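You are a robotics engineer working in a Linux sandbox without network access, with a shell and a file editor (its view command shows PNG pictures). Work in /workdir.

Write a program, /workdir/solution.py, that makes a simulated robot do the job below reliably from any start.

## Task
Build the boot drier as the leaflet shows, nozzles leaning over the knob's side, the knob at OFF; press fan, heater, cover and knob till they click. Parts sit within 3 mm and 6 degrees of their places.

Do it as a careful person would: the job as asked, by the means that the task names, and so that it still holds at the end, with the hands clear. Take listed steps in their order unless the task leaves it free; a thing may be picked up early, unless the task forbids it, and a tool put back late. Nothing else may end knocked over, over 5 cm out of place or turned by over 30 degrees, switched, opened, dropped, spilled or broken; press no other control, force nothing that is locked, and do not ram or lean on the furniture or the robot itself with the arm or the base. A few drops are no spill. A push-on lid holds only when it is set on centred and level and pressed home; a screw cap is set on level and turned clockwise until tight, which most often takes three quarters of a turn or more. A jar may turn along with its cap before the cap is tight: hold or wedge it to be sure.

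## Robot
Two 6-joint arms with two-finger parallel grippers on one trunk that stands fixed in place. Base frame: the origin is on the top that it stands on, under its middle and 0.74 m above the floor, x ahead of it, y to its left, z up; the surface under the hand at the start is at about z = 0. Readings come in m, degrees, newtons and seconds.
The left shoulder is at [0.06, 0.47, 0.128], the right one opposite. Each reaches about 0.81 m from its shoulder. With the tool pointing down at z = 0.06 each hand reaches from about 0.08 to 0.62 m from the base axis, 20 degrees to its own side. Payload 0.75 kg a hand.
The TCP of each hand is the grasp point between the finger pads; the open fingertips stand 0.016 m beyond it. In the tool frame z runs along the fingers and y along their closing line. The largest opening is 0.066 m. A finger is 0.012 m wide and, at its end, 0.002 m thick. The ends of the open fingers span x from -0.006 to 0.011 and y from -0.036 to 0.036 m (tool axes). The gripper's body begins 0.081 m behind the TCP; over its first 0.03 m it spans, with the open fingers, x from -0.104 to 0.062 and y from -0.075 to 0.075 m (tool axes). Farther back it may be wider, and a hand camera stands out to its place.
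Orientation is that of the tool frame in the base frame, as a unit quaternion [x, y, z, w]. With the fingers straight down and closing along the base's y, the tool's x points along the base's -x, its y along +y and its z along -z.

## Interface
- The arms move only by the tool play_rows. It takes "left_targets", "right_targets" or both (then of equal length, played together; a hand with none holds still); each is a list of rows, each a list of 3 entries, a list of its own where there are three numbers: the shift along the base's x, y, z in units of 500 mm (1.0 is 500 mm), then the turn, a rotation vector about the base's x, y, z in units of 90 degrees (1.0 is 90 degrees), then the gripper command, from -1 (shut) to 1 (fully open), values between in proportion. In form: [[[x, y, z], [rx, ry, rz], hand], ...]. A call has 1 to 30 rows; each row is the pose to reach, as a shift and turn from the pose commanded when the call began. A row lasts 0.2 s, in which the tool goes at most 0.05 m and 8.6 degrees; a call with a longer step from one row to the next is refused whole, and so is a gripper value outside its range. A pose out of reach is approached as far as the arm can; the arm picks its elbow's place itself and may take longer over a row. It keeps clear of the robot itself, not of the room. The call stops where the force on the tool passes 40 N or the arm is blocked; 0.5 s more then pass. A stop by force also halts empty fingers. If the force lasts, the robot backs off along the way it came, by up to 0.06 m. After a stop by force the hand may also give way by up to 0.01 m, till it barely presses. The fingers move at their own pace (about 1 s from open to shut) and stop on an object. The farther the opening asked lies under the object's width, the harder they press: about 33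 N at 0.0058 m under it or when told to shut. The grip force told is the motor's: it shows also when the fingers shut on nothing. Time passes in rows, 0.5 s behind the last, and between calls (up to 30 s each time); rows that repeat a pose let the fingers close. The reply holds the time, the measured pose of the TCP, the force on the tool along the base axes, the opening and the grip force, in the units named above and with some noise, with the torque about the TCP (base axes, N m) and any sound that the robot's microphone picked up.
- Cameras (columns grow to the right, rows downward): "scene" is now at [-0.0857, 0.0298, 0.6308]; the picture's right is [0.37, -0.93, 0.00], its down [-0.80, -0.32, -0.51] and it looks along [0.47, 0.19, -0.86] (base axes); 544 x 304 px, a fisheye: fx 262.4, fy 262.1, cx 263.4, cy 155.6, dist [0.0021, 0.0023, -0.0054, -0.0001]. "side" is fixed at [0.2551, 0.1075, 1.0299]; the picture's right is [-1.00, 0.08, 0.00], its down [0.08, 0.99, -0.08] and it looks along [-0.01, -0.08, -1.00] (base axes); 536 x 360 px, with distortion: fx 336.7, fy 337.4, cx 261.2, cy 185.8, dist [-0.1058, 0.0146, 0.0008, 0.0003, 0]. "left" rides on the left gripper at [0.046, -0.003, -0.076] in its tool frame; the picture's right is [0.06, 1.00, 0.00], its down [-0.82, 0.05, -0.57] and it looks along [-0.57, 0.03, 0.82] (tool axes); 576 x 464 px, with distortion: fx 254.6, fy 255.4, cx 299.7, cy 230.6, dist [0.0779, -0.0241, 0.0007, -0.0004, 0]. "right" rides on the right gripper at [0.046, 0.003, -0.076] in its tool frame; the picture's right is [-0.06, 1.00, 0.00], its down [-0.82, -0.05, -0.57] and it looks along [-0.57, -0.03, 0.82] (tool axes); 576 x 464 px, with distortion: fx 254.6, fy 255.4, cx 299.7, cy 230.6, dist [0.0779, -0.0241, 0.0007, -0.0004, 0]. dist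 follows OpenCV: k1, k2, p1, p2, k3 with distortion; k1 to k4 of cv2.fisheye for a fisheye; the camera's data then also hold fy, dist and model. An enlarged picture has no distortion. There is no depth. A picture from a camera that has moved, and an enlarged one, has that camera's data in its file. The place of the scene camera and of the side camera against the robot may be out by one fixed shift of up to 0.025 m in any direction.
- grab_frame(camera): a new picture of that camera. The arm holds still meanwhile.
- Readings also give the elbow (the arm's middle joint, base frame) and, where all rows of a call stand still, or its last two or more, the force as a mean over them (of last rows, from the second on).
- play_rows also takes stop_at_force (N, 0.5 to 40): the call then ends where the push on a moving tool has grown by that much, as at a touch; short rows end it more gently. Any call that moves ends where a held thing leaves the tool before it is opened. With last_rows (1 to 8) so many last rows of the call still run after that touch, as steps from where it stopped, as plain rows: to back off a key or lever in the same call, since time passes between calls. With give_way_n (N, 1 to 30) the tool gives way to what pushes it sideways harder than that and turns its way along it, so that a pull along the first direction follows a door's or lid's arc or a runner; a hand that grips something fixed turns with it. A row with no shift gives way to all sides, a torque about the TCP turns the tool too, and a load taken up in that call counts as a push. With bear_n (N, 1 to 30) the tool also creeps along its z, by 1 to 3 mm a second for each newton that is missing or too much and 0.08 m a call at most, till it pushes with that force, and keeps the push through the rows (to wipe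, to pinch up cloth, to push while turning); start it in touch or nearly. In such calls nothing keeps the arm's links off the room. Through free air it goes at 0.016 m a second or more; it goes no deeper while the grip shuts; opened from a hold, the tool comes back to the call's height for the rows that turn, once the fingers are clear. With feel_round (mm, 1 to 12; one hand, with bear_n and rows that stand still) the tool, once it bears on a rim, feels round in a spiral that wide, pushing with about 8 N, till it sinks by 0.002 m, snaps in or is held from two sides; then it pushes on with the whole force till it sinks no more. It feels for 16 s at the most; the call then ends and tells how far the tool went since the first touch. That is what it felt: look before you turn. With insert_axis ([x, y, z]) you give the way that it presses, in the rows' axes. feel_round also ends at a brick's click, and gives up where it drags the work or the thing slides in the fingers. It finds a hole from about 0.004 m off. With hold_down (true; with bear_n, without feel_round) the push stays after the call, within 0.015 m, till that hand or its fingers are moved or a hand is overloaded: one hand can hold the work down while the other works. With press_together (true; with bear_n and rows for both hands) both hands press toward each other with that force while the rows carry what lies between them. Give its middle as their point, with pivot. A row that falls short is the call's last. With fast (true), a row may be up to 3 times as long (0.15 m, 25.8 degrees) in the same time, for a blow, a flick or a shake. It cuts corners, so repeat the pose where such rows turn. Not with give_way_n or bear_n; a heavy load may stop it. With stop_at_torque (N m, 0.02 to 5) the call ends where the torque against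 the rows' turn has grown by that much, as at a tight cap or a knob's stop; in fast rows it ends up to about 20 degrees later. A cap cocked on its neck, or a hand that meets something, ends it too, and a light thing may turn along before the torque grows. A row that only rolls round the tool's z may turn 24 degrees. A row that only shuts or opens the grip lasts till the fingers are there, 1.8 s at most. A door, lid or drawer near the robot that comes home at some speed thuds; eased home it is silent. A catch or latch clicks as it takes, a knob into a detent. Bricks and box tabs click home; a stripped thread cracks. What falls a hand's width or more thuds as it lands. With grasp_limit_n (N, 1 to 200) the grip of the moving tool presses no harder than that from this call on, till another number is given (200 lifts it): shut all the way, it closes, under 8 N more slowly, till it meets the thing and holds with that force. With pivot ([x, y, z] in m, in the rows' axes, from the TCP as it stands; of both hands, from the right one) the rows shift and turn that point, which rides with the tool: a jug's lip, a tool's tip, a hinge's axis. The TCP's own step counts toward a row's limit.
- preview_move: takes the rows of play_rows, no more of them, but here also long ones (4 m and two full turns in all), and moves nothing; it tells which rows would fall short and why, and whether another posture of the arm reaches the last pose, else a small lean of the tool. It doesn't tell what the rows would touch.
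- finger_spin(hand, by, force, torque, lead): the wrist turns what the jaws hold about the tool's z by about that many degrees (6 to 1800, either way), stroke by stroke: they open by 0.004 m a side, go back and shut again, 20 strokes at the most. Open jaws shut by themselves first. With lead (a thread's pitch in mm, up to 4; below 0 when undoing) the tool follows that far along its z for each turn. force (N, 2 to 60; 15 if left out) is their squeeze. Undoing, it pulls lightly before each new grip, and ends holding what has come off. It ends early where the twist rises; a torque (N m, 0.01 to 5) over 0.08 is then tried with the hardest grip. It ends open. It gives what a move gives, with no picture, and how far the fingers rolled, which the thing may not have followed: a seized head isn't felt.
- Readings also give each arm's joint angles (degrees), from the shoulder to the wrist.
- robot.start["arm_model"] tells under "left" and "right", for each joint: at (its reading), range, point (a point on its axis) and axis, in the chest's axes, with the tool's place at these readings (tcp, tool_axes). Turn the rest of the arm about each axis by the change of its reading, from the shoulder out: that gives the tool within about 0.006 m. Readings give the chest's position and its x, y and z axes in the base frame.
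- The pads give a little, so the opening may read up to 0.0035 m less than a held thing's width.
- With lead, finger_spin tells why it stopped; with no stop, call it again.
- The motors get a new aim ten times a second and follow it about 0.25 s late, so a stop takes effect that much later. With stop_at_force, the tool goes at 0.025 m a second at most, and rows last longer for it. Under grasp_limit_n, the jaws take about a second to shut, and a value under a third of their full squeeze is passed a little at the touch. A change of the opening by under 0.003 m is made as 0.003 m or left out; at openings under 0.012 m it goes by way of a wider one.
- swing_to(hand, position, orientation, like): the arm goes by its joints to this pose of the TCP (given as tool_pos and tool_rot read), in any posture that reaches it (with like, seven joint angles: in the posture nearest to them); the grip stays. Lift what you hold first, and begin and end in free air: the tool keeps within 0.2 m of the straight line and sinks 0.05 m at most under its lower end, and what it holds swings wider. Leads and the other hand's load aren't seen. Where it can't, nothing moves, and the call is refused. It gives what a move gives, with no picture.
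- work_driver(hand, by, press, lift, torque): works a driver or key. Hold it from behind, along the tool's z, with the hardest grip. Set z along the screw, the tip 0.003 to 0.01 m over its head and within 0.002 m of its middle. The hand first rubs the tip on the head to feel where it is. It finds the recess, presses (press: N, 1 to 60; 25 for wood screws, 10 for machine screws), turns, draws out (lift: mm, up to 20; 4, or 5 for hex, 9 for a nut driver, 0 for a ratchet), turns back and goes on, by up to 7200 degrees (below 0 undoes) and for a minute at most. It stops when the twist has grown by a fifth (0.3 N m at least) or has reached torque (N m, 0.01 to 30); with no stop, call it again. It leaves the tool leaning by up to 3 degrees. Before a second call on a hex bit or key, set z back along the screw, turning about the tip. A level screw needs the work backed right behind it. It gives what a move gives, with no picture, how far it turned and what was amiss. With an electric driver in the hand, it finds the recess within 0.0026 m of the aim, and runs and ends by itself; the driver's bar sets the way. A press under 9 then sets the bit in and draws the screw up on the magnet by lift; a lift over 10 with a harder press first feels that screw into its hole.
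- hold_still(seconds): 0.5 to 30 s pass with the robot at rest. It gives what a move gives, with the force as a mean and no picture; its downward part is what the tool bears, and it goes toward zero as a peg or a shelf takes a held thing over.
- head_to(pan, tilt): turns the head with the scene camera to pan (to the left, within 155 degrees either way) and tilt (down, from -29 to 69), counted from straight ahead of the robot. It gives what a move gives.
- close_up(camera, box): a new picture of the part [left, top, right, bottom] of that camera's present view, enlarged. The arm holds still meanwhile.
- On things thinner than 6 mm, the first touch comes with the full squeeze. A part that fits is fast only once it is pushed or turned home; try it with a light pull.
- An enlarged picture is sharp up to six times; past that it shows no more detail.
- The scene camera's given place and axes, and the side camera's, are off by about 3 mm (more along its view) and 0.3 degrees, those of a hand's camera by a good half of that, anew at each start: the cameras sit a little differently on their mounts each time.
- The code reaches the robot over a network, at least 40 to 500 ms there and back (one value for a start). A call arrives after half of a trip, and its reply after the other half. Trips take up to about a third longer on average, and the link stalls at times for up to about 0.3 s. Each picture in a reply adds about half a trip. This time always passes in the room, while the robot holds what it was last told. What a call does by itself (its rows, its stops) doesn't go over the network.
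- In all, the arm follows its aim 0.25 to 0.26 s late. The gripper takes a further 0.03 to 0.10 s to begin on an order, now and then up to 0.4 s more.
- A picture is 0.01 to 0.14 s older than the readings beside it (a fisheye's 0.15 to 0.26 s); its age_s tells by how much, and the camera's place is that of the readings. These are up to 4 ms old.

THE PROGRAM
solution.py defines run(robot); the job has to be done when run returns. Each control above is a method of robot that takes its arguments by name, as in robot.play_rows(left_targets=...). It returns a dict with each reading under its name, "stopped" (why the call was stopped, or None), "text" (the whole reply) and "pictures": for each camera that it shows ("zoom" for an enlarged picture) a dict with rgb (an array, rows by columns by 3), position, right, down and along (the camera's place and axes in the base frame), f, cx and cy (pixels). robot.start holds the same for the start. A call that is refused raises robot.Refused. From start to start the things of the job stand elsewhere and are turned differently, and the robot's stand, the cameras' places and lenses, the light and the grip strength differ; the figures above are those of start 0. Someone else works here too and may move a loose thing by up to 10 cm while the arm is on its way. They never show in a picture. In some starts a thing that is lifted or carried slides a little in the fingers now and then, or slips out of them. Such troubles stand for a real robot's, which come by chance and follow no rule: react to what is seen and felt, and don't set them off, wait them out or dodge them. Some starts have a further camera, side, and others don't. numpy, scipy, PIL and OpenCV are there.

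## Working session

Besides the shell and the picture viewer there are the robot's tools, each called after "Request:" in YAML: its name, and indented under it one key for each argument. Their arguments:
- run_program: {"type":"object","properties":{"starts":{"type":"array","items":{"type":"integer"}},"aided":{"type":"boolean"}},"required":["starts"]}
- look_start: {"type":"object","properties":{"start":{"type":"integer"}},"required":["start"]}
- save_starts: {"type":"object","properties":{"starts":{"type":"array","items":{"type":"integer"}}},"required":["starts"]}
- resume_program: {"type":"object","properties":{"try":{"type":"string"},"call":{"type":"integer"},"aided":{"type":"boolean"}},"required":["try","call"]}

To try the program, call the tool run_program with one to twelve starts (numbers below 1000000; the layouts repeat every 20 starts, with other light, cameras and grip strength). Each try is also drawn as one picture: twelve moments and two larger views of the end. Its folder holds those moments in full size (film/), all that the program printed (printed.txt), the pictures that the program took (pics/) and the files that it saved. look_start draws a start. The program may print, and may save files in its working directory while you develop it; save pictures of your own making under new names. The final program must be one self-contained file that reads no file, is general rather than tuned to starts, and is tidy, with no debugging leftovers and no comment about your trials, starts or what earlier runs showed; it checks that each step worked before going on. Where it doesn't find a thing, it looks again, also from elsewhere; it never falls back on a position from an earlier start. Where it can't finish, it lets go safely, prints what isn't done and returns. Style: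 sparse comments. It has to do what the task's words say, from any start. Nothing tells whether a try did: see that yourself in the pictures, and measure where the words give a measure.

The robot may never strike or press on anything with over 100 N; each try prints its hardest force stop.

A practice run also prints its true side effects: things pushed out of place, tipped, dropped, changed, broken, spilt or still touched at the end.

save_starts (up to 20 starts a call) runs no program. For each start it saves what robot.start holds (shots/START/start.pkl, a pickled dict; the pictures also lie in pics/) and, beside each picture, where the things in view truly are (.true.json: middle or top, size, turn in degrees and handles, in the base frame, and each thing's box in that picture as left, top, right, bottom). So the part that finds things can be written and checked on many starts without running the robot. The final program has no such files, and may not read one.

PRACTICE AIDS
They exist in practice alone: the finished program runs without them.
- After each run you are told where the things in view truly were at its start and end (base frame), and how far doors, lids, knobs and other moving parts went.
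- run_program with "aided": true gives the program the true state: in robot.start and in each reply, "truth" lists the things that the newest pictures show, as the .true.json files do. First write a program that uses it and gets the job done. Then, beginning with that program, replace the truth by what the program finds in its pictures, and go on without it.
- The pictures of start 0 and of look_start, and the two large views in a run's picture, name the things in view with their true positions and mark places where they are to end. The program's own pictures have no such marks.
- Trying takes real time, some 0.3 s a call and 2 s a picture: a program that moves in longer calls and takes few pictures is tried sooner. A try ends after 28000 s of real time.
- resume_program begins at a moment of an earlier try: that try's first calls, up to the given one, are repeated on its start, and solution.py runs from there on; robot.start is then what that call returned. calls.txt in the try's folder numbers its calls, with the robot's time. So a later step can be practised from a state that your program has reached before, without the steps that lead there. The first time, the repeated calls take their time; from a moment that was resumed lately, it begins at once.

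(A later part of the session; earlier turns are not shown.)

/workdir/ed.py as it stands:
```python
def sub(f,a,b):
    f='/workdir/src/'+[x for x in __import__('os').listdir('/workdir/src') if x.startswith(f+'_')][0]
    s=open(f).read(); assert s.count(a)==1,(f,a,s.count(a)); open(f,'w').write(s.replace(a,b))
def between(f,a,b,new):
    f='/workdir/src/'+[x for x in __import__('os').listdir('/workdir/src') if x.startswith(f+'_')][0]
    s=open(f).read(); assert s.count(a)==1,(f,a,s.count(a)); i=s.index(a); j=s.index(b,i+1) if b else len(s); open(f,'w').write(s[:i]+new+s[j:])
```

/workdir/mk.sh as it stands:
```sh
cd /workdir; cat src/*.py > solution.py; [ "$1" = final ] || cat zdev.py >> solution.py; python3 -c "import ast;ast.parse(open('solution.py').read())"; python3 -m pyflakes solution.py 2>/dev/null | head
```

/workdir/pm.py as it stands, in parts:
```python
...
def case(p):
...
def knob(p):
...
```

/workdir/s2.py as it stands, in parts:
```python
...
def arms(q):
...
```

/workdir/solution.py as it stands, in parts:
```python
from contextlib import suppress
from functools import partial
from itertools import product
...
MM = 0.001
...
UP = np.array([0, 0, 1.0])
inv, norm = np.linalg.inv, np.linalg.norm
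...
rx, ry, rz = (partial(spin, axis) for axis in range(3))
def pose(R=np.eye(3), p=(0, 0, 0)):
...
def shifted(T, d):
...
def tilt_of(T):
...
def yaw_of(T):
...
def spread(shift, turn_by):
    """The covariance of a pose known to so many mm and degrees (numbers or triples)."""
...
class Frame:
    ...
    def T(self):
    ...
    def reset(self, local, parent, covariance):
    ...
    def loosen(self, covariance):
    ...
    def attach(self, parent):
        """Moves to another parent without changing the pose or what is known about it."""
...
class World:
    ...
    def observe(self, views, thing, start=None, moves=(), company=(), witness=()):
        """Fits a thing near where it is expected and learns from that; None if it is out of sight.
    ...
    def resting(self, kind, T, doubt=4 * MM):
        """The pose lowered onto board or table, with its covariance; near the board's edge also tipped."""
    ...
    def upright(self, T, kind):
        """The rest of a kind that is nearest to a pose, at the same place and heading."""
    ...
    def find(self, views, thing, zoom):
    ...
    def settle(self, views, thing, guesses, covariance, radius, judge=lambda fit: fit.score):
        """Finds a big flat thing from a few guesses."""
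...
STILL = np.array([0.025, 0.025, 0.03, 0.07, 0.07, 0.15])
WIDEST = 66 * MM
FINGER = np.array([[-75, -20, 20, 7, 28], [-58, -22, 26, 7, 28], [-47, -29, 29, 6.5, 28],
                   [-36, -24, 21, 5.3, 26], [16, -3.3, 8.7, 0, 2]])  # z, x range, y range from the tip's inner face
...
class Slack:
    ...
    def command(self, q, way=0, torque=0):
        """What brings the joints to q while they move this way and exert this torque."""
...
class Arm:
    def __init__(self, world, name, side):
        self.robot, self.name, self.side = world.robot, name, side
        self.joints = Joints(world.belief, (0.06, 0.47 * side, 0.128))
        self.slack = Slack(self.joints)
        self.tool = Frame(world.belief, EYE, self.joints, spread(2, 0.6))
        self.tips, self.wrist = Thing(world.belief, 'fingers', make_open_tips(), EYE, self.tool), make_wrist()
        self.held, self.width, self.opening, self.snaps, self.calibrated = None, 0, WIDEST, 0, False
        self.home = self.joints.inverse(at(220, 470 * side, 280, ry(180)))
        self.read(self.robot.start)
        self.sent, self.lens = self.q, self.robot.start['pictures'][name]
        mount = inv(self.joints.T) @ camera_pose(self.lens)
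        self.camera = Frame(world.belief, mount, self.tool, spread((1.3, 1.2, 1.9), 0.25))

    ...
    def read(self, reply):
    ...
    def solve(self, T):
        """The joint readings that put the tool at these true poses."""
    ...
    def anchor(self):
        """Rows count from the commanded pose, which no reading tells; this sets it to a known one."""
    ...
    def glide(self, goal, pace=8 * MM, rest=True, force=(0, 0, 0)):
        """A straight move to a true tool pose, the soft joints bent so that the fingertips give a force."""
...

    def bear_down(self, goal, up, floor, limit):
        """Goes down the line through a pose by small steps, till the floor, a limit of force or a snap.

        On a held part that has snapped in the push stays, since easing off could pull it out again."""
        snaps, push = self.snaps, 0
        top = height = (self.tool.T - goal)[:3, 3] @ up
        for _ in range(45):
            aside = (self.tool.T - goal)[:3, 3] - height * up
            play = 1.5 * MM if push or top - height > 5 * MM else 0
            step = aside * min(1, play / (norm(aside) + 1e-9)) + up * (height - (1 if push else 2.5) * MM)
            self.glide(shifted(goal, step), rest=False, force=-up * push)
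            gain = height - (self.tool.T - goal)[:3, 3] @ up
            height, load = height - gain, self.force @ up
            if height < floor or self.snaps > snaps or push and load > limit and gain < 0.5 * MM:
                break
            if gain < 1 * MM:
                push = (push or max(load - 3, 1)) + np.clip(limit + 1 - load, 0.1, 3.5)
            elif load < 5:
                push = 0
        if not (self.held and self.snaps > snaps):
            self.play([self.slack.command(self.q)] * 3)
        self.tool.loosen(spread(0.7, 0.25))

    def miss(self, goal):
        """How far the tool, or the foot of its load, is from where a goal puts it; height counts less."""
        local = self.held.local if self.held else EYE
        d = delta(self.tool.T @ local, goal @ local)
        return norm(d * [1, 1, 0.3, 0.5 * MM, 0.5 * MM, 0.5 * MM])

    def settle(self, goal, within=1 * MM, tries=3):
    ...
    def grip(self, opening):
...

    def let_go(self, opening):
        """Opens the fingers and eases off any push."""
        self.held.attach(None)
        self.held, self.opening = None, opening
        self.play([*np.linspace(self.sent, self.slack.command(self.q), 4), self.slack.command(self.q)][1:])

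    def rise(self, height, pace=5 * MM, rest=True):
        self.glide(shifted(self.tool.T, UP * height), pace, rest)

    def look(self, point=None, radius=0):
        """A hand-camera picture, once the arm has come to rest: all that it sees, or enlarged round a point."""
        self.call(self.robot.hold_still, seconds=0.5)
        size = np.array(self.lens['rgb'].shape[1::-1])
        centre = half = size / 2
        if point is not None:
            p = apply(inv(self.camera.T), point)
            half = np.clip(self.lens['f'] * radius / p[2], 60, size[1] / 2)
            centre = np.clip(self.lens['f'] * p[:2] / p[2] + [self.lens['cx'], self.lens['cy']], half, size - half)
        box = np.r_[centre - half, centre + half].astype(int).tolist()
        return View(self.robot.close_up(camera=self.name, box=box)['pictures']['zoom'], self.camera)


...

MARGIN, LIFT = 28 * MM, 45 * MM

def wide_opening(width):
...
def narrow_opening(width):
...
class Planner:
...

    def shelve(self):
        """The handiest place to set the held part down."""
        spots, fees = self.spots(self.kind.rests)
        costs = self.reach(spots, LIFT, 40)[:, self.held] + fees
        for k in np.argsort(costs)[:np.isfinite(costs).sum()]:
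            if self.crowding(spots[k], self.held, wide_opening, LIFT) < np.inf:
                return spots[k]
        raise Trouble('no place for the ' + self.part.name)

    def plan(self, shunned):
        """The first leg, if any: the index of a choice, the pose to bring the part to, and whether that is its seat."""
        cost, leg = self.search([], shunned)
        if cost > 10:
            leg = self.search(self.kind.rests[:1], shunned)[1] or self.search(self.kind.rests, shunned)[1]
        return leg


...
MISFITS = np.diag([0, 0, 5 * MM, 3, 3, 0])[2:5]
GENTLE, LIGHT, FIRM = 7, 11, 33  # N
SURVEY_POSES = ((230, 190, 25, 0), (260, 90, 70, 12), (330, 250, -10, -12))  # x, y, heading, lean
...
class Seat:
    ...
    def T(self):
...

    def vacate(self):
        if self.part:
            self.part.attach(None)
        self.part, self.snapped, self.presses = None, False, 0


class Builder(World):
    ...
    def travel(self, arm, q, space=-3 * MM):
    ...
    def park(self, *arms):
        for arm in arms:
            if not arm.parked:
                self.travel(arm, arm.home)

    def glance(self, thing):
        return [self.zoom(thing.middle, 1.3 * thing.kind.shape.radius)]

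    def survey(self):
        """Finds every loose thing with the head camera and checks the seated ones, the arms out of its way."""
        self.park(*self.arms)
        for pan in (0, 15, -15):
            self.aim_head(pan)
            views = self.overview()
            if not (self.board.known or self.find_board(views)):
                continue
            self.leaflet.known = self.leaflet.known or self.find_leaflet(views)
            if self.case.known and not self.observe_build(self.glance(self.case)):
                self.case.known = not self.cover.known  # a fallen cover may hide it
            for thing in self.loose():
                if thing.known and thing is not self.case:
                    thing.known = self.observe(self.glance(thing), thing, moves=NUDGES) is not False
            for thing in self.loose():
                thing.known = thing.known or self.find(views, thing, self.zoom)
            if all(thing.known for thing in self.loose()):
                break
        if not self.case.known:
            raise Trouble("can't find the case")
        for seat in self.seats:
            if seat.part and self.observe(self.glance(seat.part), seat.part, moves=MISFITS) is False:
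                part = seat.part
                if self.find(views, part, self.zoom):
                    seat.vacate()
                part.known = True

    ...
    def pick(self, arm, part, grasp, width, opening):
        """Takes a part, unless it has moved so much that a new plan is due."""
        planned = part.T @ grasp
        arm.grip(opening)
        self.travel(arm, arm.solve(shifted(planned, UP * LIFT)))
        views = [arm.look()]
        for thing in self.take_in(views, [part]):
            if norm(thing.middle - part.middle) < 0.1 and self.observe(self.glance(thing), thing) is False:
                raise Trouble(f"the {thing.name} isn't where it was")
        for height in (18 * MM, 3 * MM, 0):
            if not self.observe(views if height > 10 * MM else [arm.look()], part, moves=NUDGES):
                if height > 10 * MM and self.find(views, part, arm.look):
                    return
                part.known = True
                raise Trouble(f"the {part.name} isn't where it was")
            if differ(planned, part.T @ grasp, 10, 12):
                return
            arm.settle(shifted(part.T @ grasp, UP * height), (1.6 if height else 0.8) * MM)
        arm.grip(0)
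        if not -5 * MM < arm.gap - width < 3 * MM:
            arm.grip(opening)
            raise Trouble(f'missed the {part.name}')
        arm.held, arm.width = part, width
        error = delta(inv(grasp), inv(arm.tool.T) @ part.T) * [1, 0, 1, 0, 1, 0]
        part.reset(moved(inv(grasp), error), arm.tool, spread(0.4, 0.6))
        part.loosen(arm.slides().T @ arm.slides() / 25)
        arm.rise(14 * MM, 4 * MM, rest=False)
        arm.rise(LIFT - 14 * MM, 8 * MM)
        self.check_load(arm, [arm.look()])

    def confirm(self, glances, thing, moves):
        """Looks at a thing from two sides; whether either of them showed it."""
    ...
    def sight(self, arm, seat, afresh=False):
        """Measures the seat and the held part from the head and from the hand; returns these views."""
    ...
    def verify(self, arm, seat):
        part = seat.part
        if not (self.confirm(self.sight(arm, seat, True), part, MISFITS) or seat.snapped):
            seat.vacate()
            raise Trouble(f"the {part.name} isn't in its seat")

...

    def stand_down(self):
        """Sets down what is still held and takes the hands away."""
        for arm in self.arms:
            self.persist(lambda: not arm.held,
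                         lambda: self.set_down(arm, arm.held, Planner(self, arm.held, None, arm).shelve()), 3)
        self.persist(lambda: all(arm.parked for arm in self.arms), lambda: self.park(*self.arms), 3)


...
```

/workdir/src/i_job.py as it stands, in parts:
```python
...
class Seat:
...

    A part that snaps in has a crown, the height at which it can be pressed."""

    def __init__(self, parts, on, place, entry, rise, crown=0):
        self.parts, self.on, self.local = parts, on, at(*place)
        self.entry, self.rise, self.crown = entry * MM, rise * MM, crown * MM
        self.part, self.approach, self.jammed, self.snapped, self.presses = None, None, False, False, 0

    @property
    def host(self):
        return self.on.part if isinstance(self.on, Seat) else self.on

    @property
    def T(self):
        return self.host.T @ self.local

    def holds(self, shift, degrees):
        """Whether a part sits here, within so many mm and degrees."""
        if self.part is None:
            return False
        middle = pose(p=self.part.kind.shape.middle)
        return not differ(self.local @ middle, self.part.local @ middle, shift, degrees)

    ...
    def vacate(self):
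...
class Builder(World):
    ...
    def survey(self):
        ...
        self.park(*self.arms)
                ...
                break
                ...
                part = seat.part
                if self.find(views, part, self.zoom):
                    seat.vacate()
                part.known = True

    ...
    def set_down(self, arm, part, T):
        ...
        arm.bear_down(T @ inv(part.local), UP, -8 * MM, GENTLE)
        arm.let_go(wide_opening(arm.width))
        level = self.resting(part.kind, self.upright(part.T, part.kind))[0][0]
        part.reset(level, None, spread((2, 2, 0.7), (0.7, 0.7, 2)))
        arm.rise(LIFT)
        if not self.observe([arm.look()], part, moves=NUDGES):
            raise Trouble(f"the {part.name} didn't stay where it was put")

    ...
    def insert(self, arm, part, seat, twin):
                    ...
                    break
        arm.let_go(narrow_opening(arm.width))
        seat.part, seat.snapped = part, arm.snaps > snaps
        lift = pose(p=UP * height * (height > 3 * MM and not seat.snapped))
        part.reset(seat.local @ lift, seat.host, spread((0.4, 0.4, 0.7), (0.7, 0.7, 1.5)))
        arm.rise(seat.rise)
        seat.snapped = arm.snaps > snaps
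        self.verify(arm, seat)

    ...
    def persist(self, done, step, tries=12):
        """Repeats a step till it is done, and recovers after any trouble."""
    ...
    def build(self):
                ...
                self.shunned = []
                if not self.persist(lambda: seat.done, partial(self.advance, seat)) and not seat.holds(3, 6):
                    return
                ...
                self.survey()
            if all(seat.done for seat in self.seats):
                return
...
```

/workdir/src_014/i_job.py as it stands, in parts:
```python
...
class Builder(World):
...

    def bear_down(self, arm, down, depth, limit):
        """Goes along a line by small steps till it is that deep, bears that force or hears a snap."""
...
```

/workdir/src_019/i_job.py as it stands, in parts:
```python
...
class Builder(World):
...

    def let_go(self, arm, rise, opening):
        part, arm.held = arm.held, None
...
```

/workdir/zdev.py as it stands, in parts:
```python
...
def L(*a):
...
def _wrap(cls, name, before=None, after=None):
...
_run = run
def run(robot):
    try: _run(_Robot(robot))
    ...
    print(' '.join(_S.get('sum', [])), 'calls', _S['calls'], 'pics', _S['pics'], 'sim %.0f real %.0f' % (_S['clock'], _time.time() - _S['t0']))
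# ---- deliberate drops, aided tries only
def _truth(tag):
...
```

```bash
cd /workdir && python3 - <<'E'
from ed import *
between('g','    def bear_down(','    def miss(','''    def bear_down(self, goal, up, floor, limit):
        """Goes down the line through a pose by small steps, till the floor, a limit of force, a snap or a stop."""
        snaps, push = self.snaps, 0
        top = height = (self.tool.T - goal)[:3, 3] @ up
        for _ in range(45):
            aside = (self.tool.T - goal)[:3, 3] - height * up
            play = 1.5 * MM if push or top - height > 5 * MM else 0
            step = aside * min(1, play / (norm(aside) + 1e-9)) + up * (height - (1 if push else 2.5) * MM)
            try:
                self.glide(shifted(goal, step), rest=False, force=-up * push)
            except Trouble:
                break
            gain = height - (self.tool.T - goal)[:3, 3] @ up
            height, load = height - gain, self.force @ up
            if height < floor or self.snaps > snaps or push and load > limit and gain < 0.5 * MM:
                break
            if gain < 1 * MM:
                push = (push or max(load - 3, 1)) + np.clip(limit + 1 - load, 0.1, 3.5)
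            elif load < 5:
                push = 0
        self.play(np.linspace(self.sent, self.slack.command(self.q), 5)[[1, 2, 3, 4, 4]])
        self.tool.loosen(spread(0.7, 0.25))

''')
between('g','    def let_go(','    def rise(','''    def let_go(self, opening):
        self.held = None
        self.grip(opening)

''')
sub('i','''        arm.let_go(wide_opening(arm.width))
        level = self.resting(part.kind, self.upright(part.T, part.kind))[0][0]
        part.reset(level, None, spread((2, 2, 0.7), (0.7, 0.7, 2)))
''','''        level = self.resting(part.kind, self.upright(part.T, part.kind))[0][0]
        part.reset(level, None, spread((2, 2, 0.7), (0.7, 0.7, 2)))
        arm.let_go(wide_opening(arm.width))
''')
sub('i','''        arm.let_go(narrow_opening(arm.width))
        seat.part, seat.snapped = part, arm.snaps > snaps
''','''        seat.part, seat.snapped = part, arm.snaps > snaps
''')
sub('i','''spread((0.4, 0.4, 0.7), (0.7, 0.7, 1.5)))
        arm.rise(seat.rise)
''','''spread((0.4, 0.4, 0.7), (0.7, 0.7, 1.5)))
        arm.let_go(narrow_opening(arm.width))
        arm.rise(seat.rise)
''')
sub('i','''    @property
    def pressable(self):''','''    @property
    def settled(self):
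        """Done, or so deep after hard presses that it may be fast, and a pull would lift the case."""
        return self.done or self.presses >= 2 and self.holds(3, 6)

    @property
    def pressable(self):''')
sub('i','''                if not self.persist(lambda: seat.done, partial(self.advance, seat)) and not seat.holds(3, 6):''',
'''                if not self.persist(lambda: seat.settled, partial(self.advance, seat)) and not seat.holds(3, 6):''')
sub('i','''            if all(seat.done for seat in self.seats):''','''            if all(seat.settled for seat in self.seats):''')
sub('i','''                if self.find(views, part, self.zoom):
                    seat.vacate()''','''                if not seat.snapped and self.find(views, part, self.zoom):
                    seat.vacate()''')
E
sed -n '/def set_down/,/def sight/p;/def insert/,/def verify/p' src/i_job.py | grep -n "let_go\|reset\|rise" ; bash mk.sh; python3 lint.py solution.py | tail -1
```

```text
13:        part.reset(level, None, spread((2, 2, 0.7), (0.7, 0.7, 2)))
14:        arm.let_go(wide_opening(arm.width))
15:        arm.rise(LIFT)
34:        self.travel(arm, arm.solve(goal(seat.rise)))
61:        part.reset(seat.local @ lift, seat.host, spread((0.4, 0.4, 0.7), (0.7, 0.7, 1.5)))
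62:        arm.let_go(narrow_opening(arm.width))
63:        arm.rise(seat.rise)
long [1925, 1934, 1935, 1950, 1951, 1952, 1968, 1973, 1974, 1977, 1981, 1985, 1986, 1994, 1997, 2002, 2006, 2023, 2026, 2036] lines 2037
```

View /workdir/runs/023_start54/film.png

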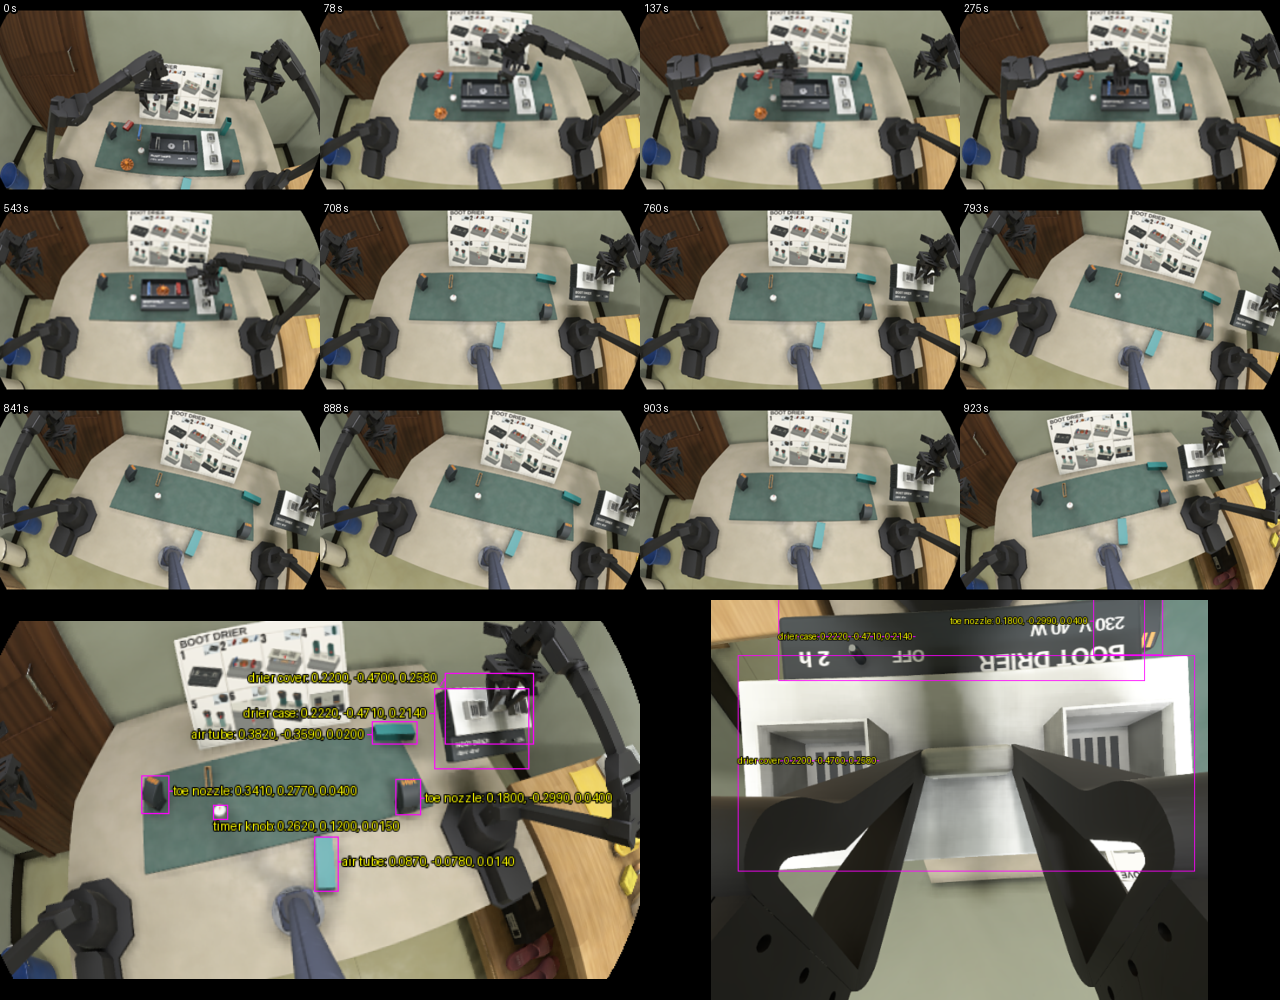

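```bash
cd /workdir && python3 - <<'E'
from ed import *
between('h','    def shelve(','    def plan(','')
sub('g','''        self.held, self.width, self.opening, self.snaps, self.calibrated = None, 0, WIDEST, 0, False
''','''        self.held, self.taken_at, self.width, self.opening = None, None, 0, WIDEST
        self.snaps, self.calibrated = 0, False
''')
sub('g','''    def look(self, point''','''    def back_off(self):
        """Gets clear of whatever the hand has met."""
        if not self.parked:
            if self.tool.T[2, 3] < 0.25:
                with suppress(Trouble):
                    self.rise(LIFT)
            self.anchor()

    def look(self, point''')
sub('g','WIDEST = 66 * MM\n','WIDEST, LIFT = 66 * MM, 45 * MM\n')
sub('h','MARGIN, LIFT = 28 * MM, 45 * MM','MARGIN = 28 * MM')
sub('i','''            if not arm.parked:
                if arm.tool.T[2, 3] < 0.25:
                    with suppress(Trouble):
                        arm.rise(LIFT)
                arm.anchor()
''','''            arm.back_off()
''')
sub('i','''        arm.held, arm.width = part, width
''','''        arm.held, arm.taken_at, arm.width = part, arm.tool.T, width
''')
between('i','    def stand_down(','def run(','''    def put_back(self, arm):
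        self.travel(arm, arm.solve(shifted(arm.taken_at, UP * LIFT)))
        arm.settle(shifted(arm.taken_at, UP * 15 * MM))
        arm.bear_down(arm.taken_at, UP, -8 * MM, GENTLE)
        arm.held.attach(None)
        arm.let_go(wide_opening(arm.width))
        arm.rise(LIFT)

    def stand_down(self):
        """Returns what is still held to where it was taken from, and takes the hands away."""
        for arm in self.arms * 3:
            with suppress(Trouble):
                arm.back_off()
                if arm.held:
                    self.put_back(arm)
                self.park(arm)


''')
E
grep -n "shelve\|\.seen" src/*.py; grep -n "Planner(" src/*.py
python3 - <<'E'
s=open('/workdir/zdev.py').read()
i=s.index('# ---- deliberate drops')
open('/workdir/zdev_drop.py','w').write(s)
open('/workdir/zdev.py','w').write(s[:i]+'''# ---- forced give-up, aided tries only
_ins = Builder.insert
def _no_insert(s, arm, p, seat, twin):
    if 'truth' in s.robot.start and p.name == ('heater' if s.robot.start['left_tool_pos'][1] > 0.1 else 'cover'):
        s.travel(arm, arm.solve(seat.T @ pose(p=UP * seat.rise) @ twin @ inv(p.local)))
        s.persist = lambda *a: False
        raise KeyboardInterrupt
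    return _ins(s, arm, p, seat, twin)
Builder.insert = _no_insert
_bld = Builder.build
def _b(s):
    try: _bld(s)
    except KeyboardInterrupt: L('GAVE UP')
Builder.build = _b
_wrap(Builder, 'hunt', lambda s, p: L("HUNT", p.name), lambda s, r, c, p: L('HUNTED', p.middle * 1e3, 'tilt %.0f' % tilt_of(p.T)))
_wrap(Builder, 'adopt', after=lambda s, r, c, p: L('ADOPT', p.known, p.middle * 1e3, 'tilt %.0f' % tilt_of(p.T)))
''')
E
bash mk.sh final; python3 lint.py solution.py; bash mk.sh
```

```text
src/d_vision.py:195:        self.T, self.covariance, self.prior, self.score, self.support, self.seen = T, prior[1], prior, 0, 0, 0
src/d_vision.py:217:        self.seen, self.score = len(J), (good * trust).sum() / (trust.sum() + 1)
src/i_job.py:327:                planner = Planner(self, part, seat, holder, tight)
unused top ['run']
unused methods []
attrs never read ['seen']
long [] lines 1925
```

Request:
run_program:
  starts: [53,54,55,41]
  aided: true

```text
start 53: the program ran to its end; ended at 896 s after 551 calls; force stops 0; side effects: none; picture: runs/024_start53/film.png
truly, at the start (base frame, m): drier case middle [0.271, -0.025, 0.034], turned -90.0 degrees; air filter middle [0.36, 0.14, 0.024], turned -90.0 degrees; air tube middle [0.348, -0.303, 0.061], turned -45.0 degrees; toe nozzle middle [0.341, 0.277, 0.04], turned 135.0 degrees; air tube middle [0.274, -0.3, 0.061], turned -10.0 degrees; toe nozzle middle [0.178, -0.314, 0.04], turned 85.0 degrees; fan wheel middle [0.167, 0.155, 0.021], turned -5.0 degrees; heater block middle [0.272, 0.126, 0.015], turned -173.0 degrees; drier cover middle [0.29, -0.215, 0.022], turned 0.0 degrees; timer knob middle [0.148, 0.272, 0.014], turned 126.0 degrees; drier kit board middle [0.29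, -0.025, 0.008], turned -90.0 degrees; drier leaflet middle [0.541, -0.003, 0.133], turned -89.0 degrees
truly, at the end (base frame, m): drier case middle [0.271, -0.025, 0.034], turned -90.0 degrees; air filter middle [0.295, 0.047, 0.036], turned 90.0 degrees; air tube middle [0.348, -0.303, 0.061], turned -45.0 degrees; toe nozzle middle [0.341, 0.277, 0.04], turned 135.0 degrees; air tube middle [0.274, -0.3, 0.061], turned -10.0 degrees; toe nozzle middle [0.178, -0.314, 0.04], turned 85.0 degrees; fan wheel middle [0.295, -0.017, 0.039], turned -150.0 degrees; heater block middle [0.295, -0.087, 0.035], turned 90.0 degrees; drier cover middle [0.317, -0.107, 0.074], turned 51.0 degrees; timer knob middle [0.148, 0.272, 0.013], turned 127.0 degrees
Trouble: stopped in row 6 (left hand): the held thing left the tool; the commanded pose is now the measured one
Trouble: stopped in row 19 (right hand): the held thing left the tool; the commanded pose is now the measured one
Not done: heater, cover, tube, tube, nozzle, nozzle, knob
fil? fil fan hea calls 551 pics 184 sim 896 real 1167

start 54: the program ran to its end; ended at 611 s after 345 calls; force stops 0; side effects: none; picture: runs/024_start54/film.png
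truly, at the start (base frame, m): drier case middle [0.271, -0.025, 0.034], turned -90.0 degrees; air filter middle [0.36, 0.14, 0.024], turned -90.0 degrees; air tube middle [0.395, -0.291, 0.061], turned 169.0 degrees; toe nozzle middle [0.341, 0.277, 0.04], turned 50.0 degrees; air tube middle [0.087, -0.078, 0.014], turned 78.0 degrees; toe nozzle middle [0.18, -0.3, 0.04], turned 87.0 degrees; fan wheel middle [0.189, 0.174, 0.021], turned -10.0 degrees; heater block middle [0.401, 0.208, 0.015], turned -24.0 degrees; drier cover middle [0.29, -0.215, 0.022], turned 0.0 degrees; timer knob middle [0.262, 0.12, 0.015], turned 160.0 degrees; drier kit board middle [0.29, -0.025, 0.008], turned -90.0 degrees; drier leaflet middle [0.559, -0.052, 0.133], turned -92.0 degrees
truly, at the end (base frame, m): drier case middle [0.27, -0.024, 0.034], turned -90.0 degrees; air filter middle [0.294, 0.048, 0.036], turned 90.0 degrees; air tube middle [0.395, -0.291, 0.061], turned 169.0 degrees; toe nozzle middle [0.341, 0.277, 0.04], turned 50.0 degrees; air tube middle [0.087, -0.078, 0.014], turned 78.0 degrees; toe nozzle middle [0.18, -0.299, 0.04], turned 87.0 degrees; fan wheel middle [0.295, -0.016, 0.039], turned 90.0 degrees; heater block middle [0.295, -0.086, 0.035], turned 90.0 degrees; drier cover middle [0.291, -0.214, 0.022], turned 0.0 degrees; timer knob middle [0.262, 0.12, 0.015], turned 160.0 degrees
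Not done: cover, tube, tube, nozzle, nozzle, knob
fil fan hea calls 345 pics 90 sim 611 real 745

start 55: the program ran to its end; ended at 560 s after 335 calls; force stops 0; side effects: none; picture: runs/024_start55/film.png
truly, at the start (base frame, m): drier case middle [0.245, 0.054, 0.032], turned 175.0 degrees; air filter middle [0.41, 0.19, 0.024], turned -90.0 degrees; air tube middle [0.435, -0.256, 0.061], turned -175.0 degrees; toe nozzle middle [0.405, 0.32, 0.04], turned -90.0 degrees; air tube middle [0.294, -0.268, 0.061], turned 47.0 degrees; toe nozzle middle [0.207, -0.263, 0.04], turned -28.0 degrees; fan wheel middle [0.194, 0.278, 0.019], turned -83.0 degrees; heater block middle [0.302, 0.232, 0.015], turned 178.0 degrees; drier cover middle [0.37, -0.135, 0.022], turned -164.0 degrees; timer knob middle [0.249, 0.165, 0.015], turned 5.0 degrees; drier kit board middle [0.34, 0.025, 0.008], turned -90.0 degrees; drier leaflet middle [0.613, 0.026, 0.133], turned -87.0 degrees
truly, at the end (base frame, m): drier case middle [0.244, 0.054, 0.032], turned 175.0 degrees; air filter middle [0.314, 0.025, 0.035], turned 175.0 degrees; air tube middle [0.435, -0.256, 0.061], turned -175.0 degrees; toe nozzle middle [0.405, 0.32, 0.04], turned -90.0 degrees; air tube middle [0.294, -0.268, 0.061], turned 47.0 degrees; toe nozzle middle [0.207, -0.263, 0.04], turned -28.0 degrees; fan wheel middle [0.25, 0.029, 0.037], turned 175.0 degrees; heater block middle [0.181, 0.035, 0.033], turned 176.0 degrees; drier cover middle [0.37, -0.135, 0.022], turned -164.0 degrees; timer knob middle [0.249, 0.165, 0.015], turned 5.0 degrees
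Not done: cover, tube, tube, nozzle, nozzle, knob
fil fan hea calls 335 pics 94 sim 560 real 691

start 41: the program ran to its end; ended at 515 s after 327 calls; force stops 0; side effects: none; picture: runs/024_start41/film.png
truly, at the start (base frame, m): drier case middle [0.32, 0.025, 0.034], turned -90.0 degrees; air filter middle [0.41, 0.19, 0.024], turned -90.0 degrees; air tube middle [0.447, -0.257, 0.061], turned 94.0 degrees; toe nozzle middle [0.371, 0.307, 0.04], turned 78.0 degrees; air tube middle [0.208, -0.04, 0.061], turned -78.0 degrees; toe nozzle middle [0.296, -0.273, 0.04], turned 74.0 degrees; fan wheel middle [0.318, 0.195, 0.021], turned 149.0 degrees; heater block middle [0.269, 0.298, 0.015], turned -180.0 degrees; drier cover middle [0.34, -0.165, 0.022], turned 0.0 degrees; timer knob middle [0.195, 0.311, 0.013], turned -142.0 degrees; drier kit board middle [0.34, 0.025, 0.008], turned -90.0 degrees; drier leaflet middle [0.603, 0.022, 0.133], turned -92.0 degrees
truly, at the end (base frame, m): drier case middle [0.32, 0.025, 0.034], turned -90.0 degrees; air filter middle [0.345, 0.098, 0.036], turned 90.0 degrees; air tube middle [0.447, -0.257, 0.061], turned 94.0 degrees; toe nozzle middle [0.371, 0.307, 0.04], turned 78.0 degrees; air tube middle [0.208, -0.04, 0.061], turned -78.0 degrees; toe nozzle middle [0.296, -0.273, 0.04], turned 74.0 degrees; fan wheel middle [0.345, 0.033, 0.039], turned 30.0 degrees; heater block middle [0.345, -0.037, 0.035], turned 90.0 degrees; drier cover middle [0.304, -0.14, 0.022], turned 1.0 degrees; timer knob middle [0.195, 0.311, 0.013], turned -142.0 degrees
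Not done: cover, tube, tube, nozzle, nozzle, knob
fil fan hea calls 327 pics 86 sim 515 real 666
```

```bash
cd /workdir && grep -E "PICK|SET|INSERT|TROUBLE|TEXT|SURVEY|SEATED|in hand|ADOPT|HUNT|END|PRESS|GAVE" runs/024_start53/log.txt | cut -c1-150; grep -E "obs v[0-9]+ heater" runs/024_start53/log.txt | tail -12 | cut -c1-150
```

```text
23 16 SURVEY []
49 94 PICK left filter 8 lean 0 [363.3 136.3  23.6] tilt 0
67 126  in hand [-3.5  0.3  2.9  0.1 -5.9  0.1]
67 126 INSERT filter lean 6
111 185 SEATED filter snap False done False [ 0.5  0.4  2.7 -0.3 -0.2 -0.1]
111 185 PICK left filter 8 lean 0 [298.6  42.7  38.4] tilt 0
127 209  in hand [ 0.3  0.7  1.8 -0.1  0.1  0.1]
127 209 INSERT filter lean 0
192 300 SEATED filter snap False done True [ 0.2 -0.1 -0.2 -0.3  0.4  0.1]
192 300 PICK left fan 16 lean 10 [170.4 152.2  20.9] tilt 0
210 332  in hand [-0.4  0.2  0.1 -0.1 -0.2 -0.2]
210 332 INSERT fan lean 10
250 390 TEXT play_rows [] None snap
256 399 SEATED fan snap True done True [-0.   0.   0.   0.  -0.2 -0.4]
256 399 PICK left heater 34 lean 0 [275.8 122.1  15.3] tilt 90
273 435 TEXT play_rows [] stopped in row 6 (left hand): the held thing left the tool; the commanded pose is now the measured one None
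273 435 TROUBLE ('stopped in row 6 (left hand): the held thing left the tool; the commanded pose is now the measured one',)
277 446 ADOPT False [297.9 -89.   35.3] tilt 7
292 449 SURVEY []
292 449 PICK left heater 34 lean 20 [273.9 123.9  15.3] tilt 90
313 497  in hand [0.1 0.1 0.6 0.1 0.  0.1]
313 497 SET heater [237.  180.   15.4]
329 533 PICK left heater 56 lean 60 [219.6 180.   15.3] tilt 90
346 562  in hand [-0.7  0.2  0.3 -0.1  0.3 -0.1]
346 562 SET heater [120.  60.   0.]
364 600 PICK right heater 18 lean 0 [121.1  57.8  16.9] tilt 0
382 630  in hand [-0.3 -0.1 -0.7  0.2 -0.4 -0. ]
382 630 INSERT heater lean 0
414 676 TEXT play_rows [] None snap
420 685 SEATED heater snap True done True [ 0.   0.1  2.5  1.5 -8.4 -0. ]
420 685 PICK right cover 40 lean 0 [ 292.7 -218.9   22.7] tilt 0
437 714  in hand [-0.  -0.  -0.2  0.1 -0.3  0.1]
438 721 TEXT play_rows [] stopped in row 19 (right hand): the held thing left the tool; the commanded pose is now the measured one None
438 721 TROUBLE ('stopped in row 19 (right hand): the held thing left the tool; the commanded pose is now the measured one',)
443 736 ADOPT False [299.1 -28.9  70.5] tilt 0
488 761 SURVEY ['cover']
488 761 HUNT cover
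517 822 HUNTED [ 319.6 -111.1   73.5] tilt 5
518 831 PICK right cover 12 lean 5 [ 319.6 -111.1   73.5] tilt 5
535 858  in hand [ 0.1 -0.1 -0.2  0.   0.1  0.2]
536 863 GAVE UP
536 863 END filter [ 0.  -0.5  0.2 -0.7  0.5 -0.1]
536 863 END fan [ 0.1  0.1 -0.3  0.1 -0.1 -0.4]
536 863 END heater [ 0.6 -0.  -3.  -1.5 -8.  -0.2]
386 637    obs v116 heater True 0.50 195 [ 0.2 -0.1 -0.1  0.  -0.3  0. ] 
386 637    obs v117 heater True 0.39 107 [ 1.1 -0.5 -0.8 -0.1 -0.3  0.1] 
390 644    obs v118 heater True 0.53 194 [-0.  -0.  -0.3  0.  -0.  -0.1] 
390 644    obs v119 heater False 0.17 100 [-2.5  0.2 -1.   0.   0.1 -0. ] 
394 648    obs v120 heater True 0.50 194 [ 0.1 -0.  -0.2 -0.  -0.1 -0. ] 
394 648    obs v121 heater False 0.17 65 [ 0.4 -0.1 -0.6 -0.  -0.1 -0. ] 
408 666    obs v122 heater True 0.49 193 [ 0.2 -0.  -0.3  0.  -0.1 -0. ] 
408 666    obs v123 heater False 0.11 20 [ 0.4  0.2 -0.3 -0.   0.  -0. ] 
420 685    obs v124 heater True 0.47 115 [ 0.1 -0.   0.4  0.1 -0.2  0.2] 
420 685    obs v125 heater True 0.50 336 [ 0.   0.   2.3 -8.5 -1.2 -0.3] 
424 697    obs v126 heater True 0.34 251 [-0.4 -1.  -5.4  0.4  2.7 -0.4] 
488 761    obs v167 heater False 0.21 129 [ 0.4 -0.2 -0.3  0.3  0.1  0.1] 
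```

```bash
cd /workdir && python3 - <<'E'
from ed import *
sub('i','''    def vacate(self):
''','''    @property
    def misfits(self):
        return () if self.snapped else MISFITS

    def vacate(self):
''')
sub('i','''self.observe(self.glance(seat.part), seat.part, moves=MISFITS) is False:''','''self.observe(self.glance(seat.part), seat.part, moves=seat.misfits) is False:''')
sub('i','''        if not (self.confirm(self.sight(arm, seat, True), part, MISFITS) or seat.snapped):
''','''        if seat.snapped:
            part.reset(seat.local @ pose(rz(yaw_of(part.local))), seat.host, SEATED)
        if not (self.confirm(self.sight(arm, seat, True), part, seat.misfits) or seat.snapped):
''')
sub('i','''seat.host, spread((0.4, 0.4, 0.7), (0.7, 0.7, 1.5)))''','''seat.host, SEATED)''')
sub('i','''GENTLE, LIGHT, FIRM''','''SEATED = spread((0.4, 0.4, 0.7), (0.7, 0.7, 1.5))
GENTLE, LIGHT, FIRM''')
sub('d','''self.score, self.support, self.seen = T, prior[1], prior, 0, 0, 0''','''self.score, self.support = T, prior[1], prior, 0, 0''')
sub('d','''self.seen, self.score = len(J), (good''','''self.score = (good''')
sub('a','''from contextlib import suppress
''','''"""Builds the boot drier in the leaflet's order: filter, fan, heater, cover, tubes, nozzles, knob.

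Shapes of the parts are fitted to the pictures of the head and hand cameras, and one Kalman filter holds their
poses together with the errors of the arms. Each part is brought over its seat by sight and pushed till it is home.
"""
from contextlib import suppress
''')
s=open('zdev.py').read().replace("f.seen,","int(f.support),"); open('zdev.py','w').write(s)
s=open('zdev_drop.py').read().replace("f.seen,","int(f.support),"); open('zdev_drop.py','w').write(s)
E
bash mk.sh final; python3 lint.py solution.py; bash mk.sh; cp -r src src_025
```

```text
unused top ['run']
unused methods []
attrs never read []
long [] lines 1937
```

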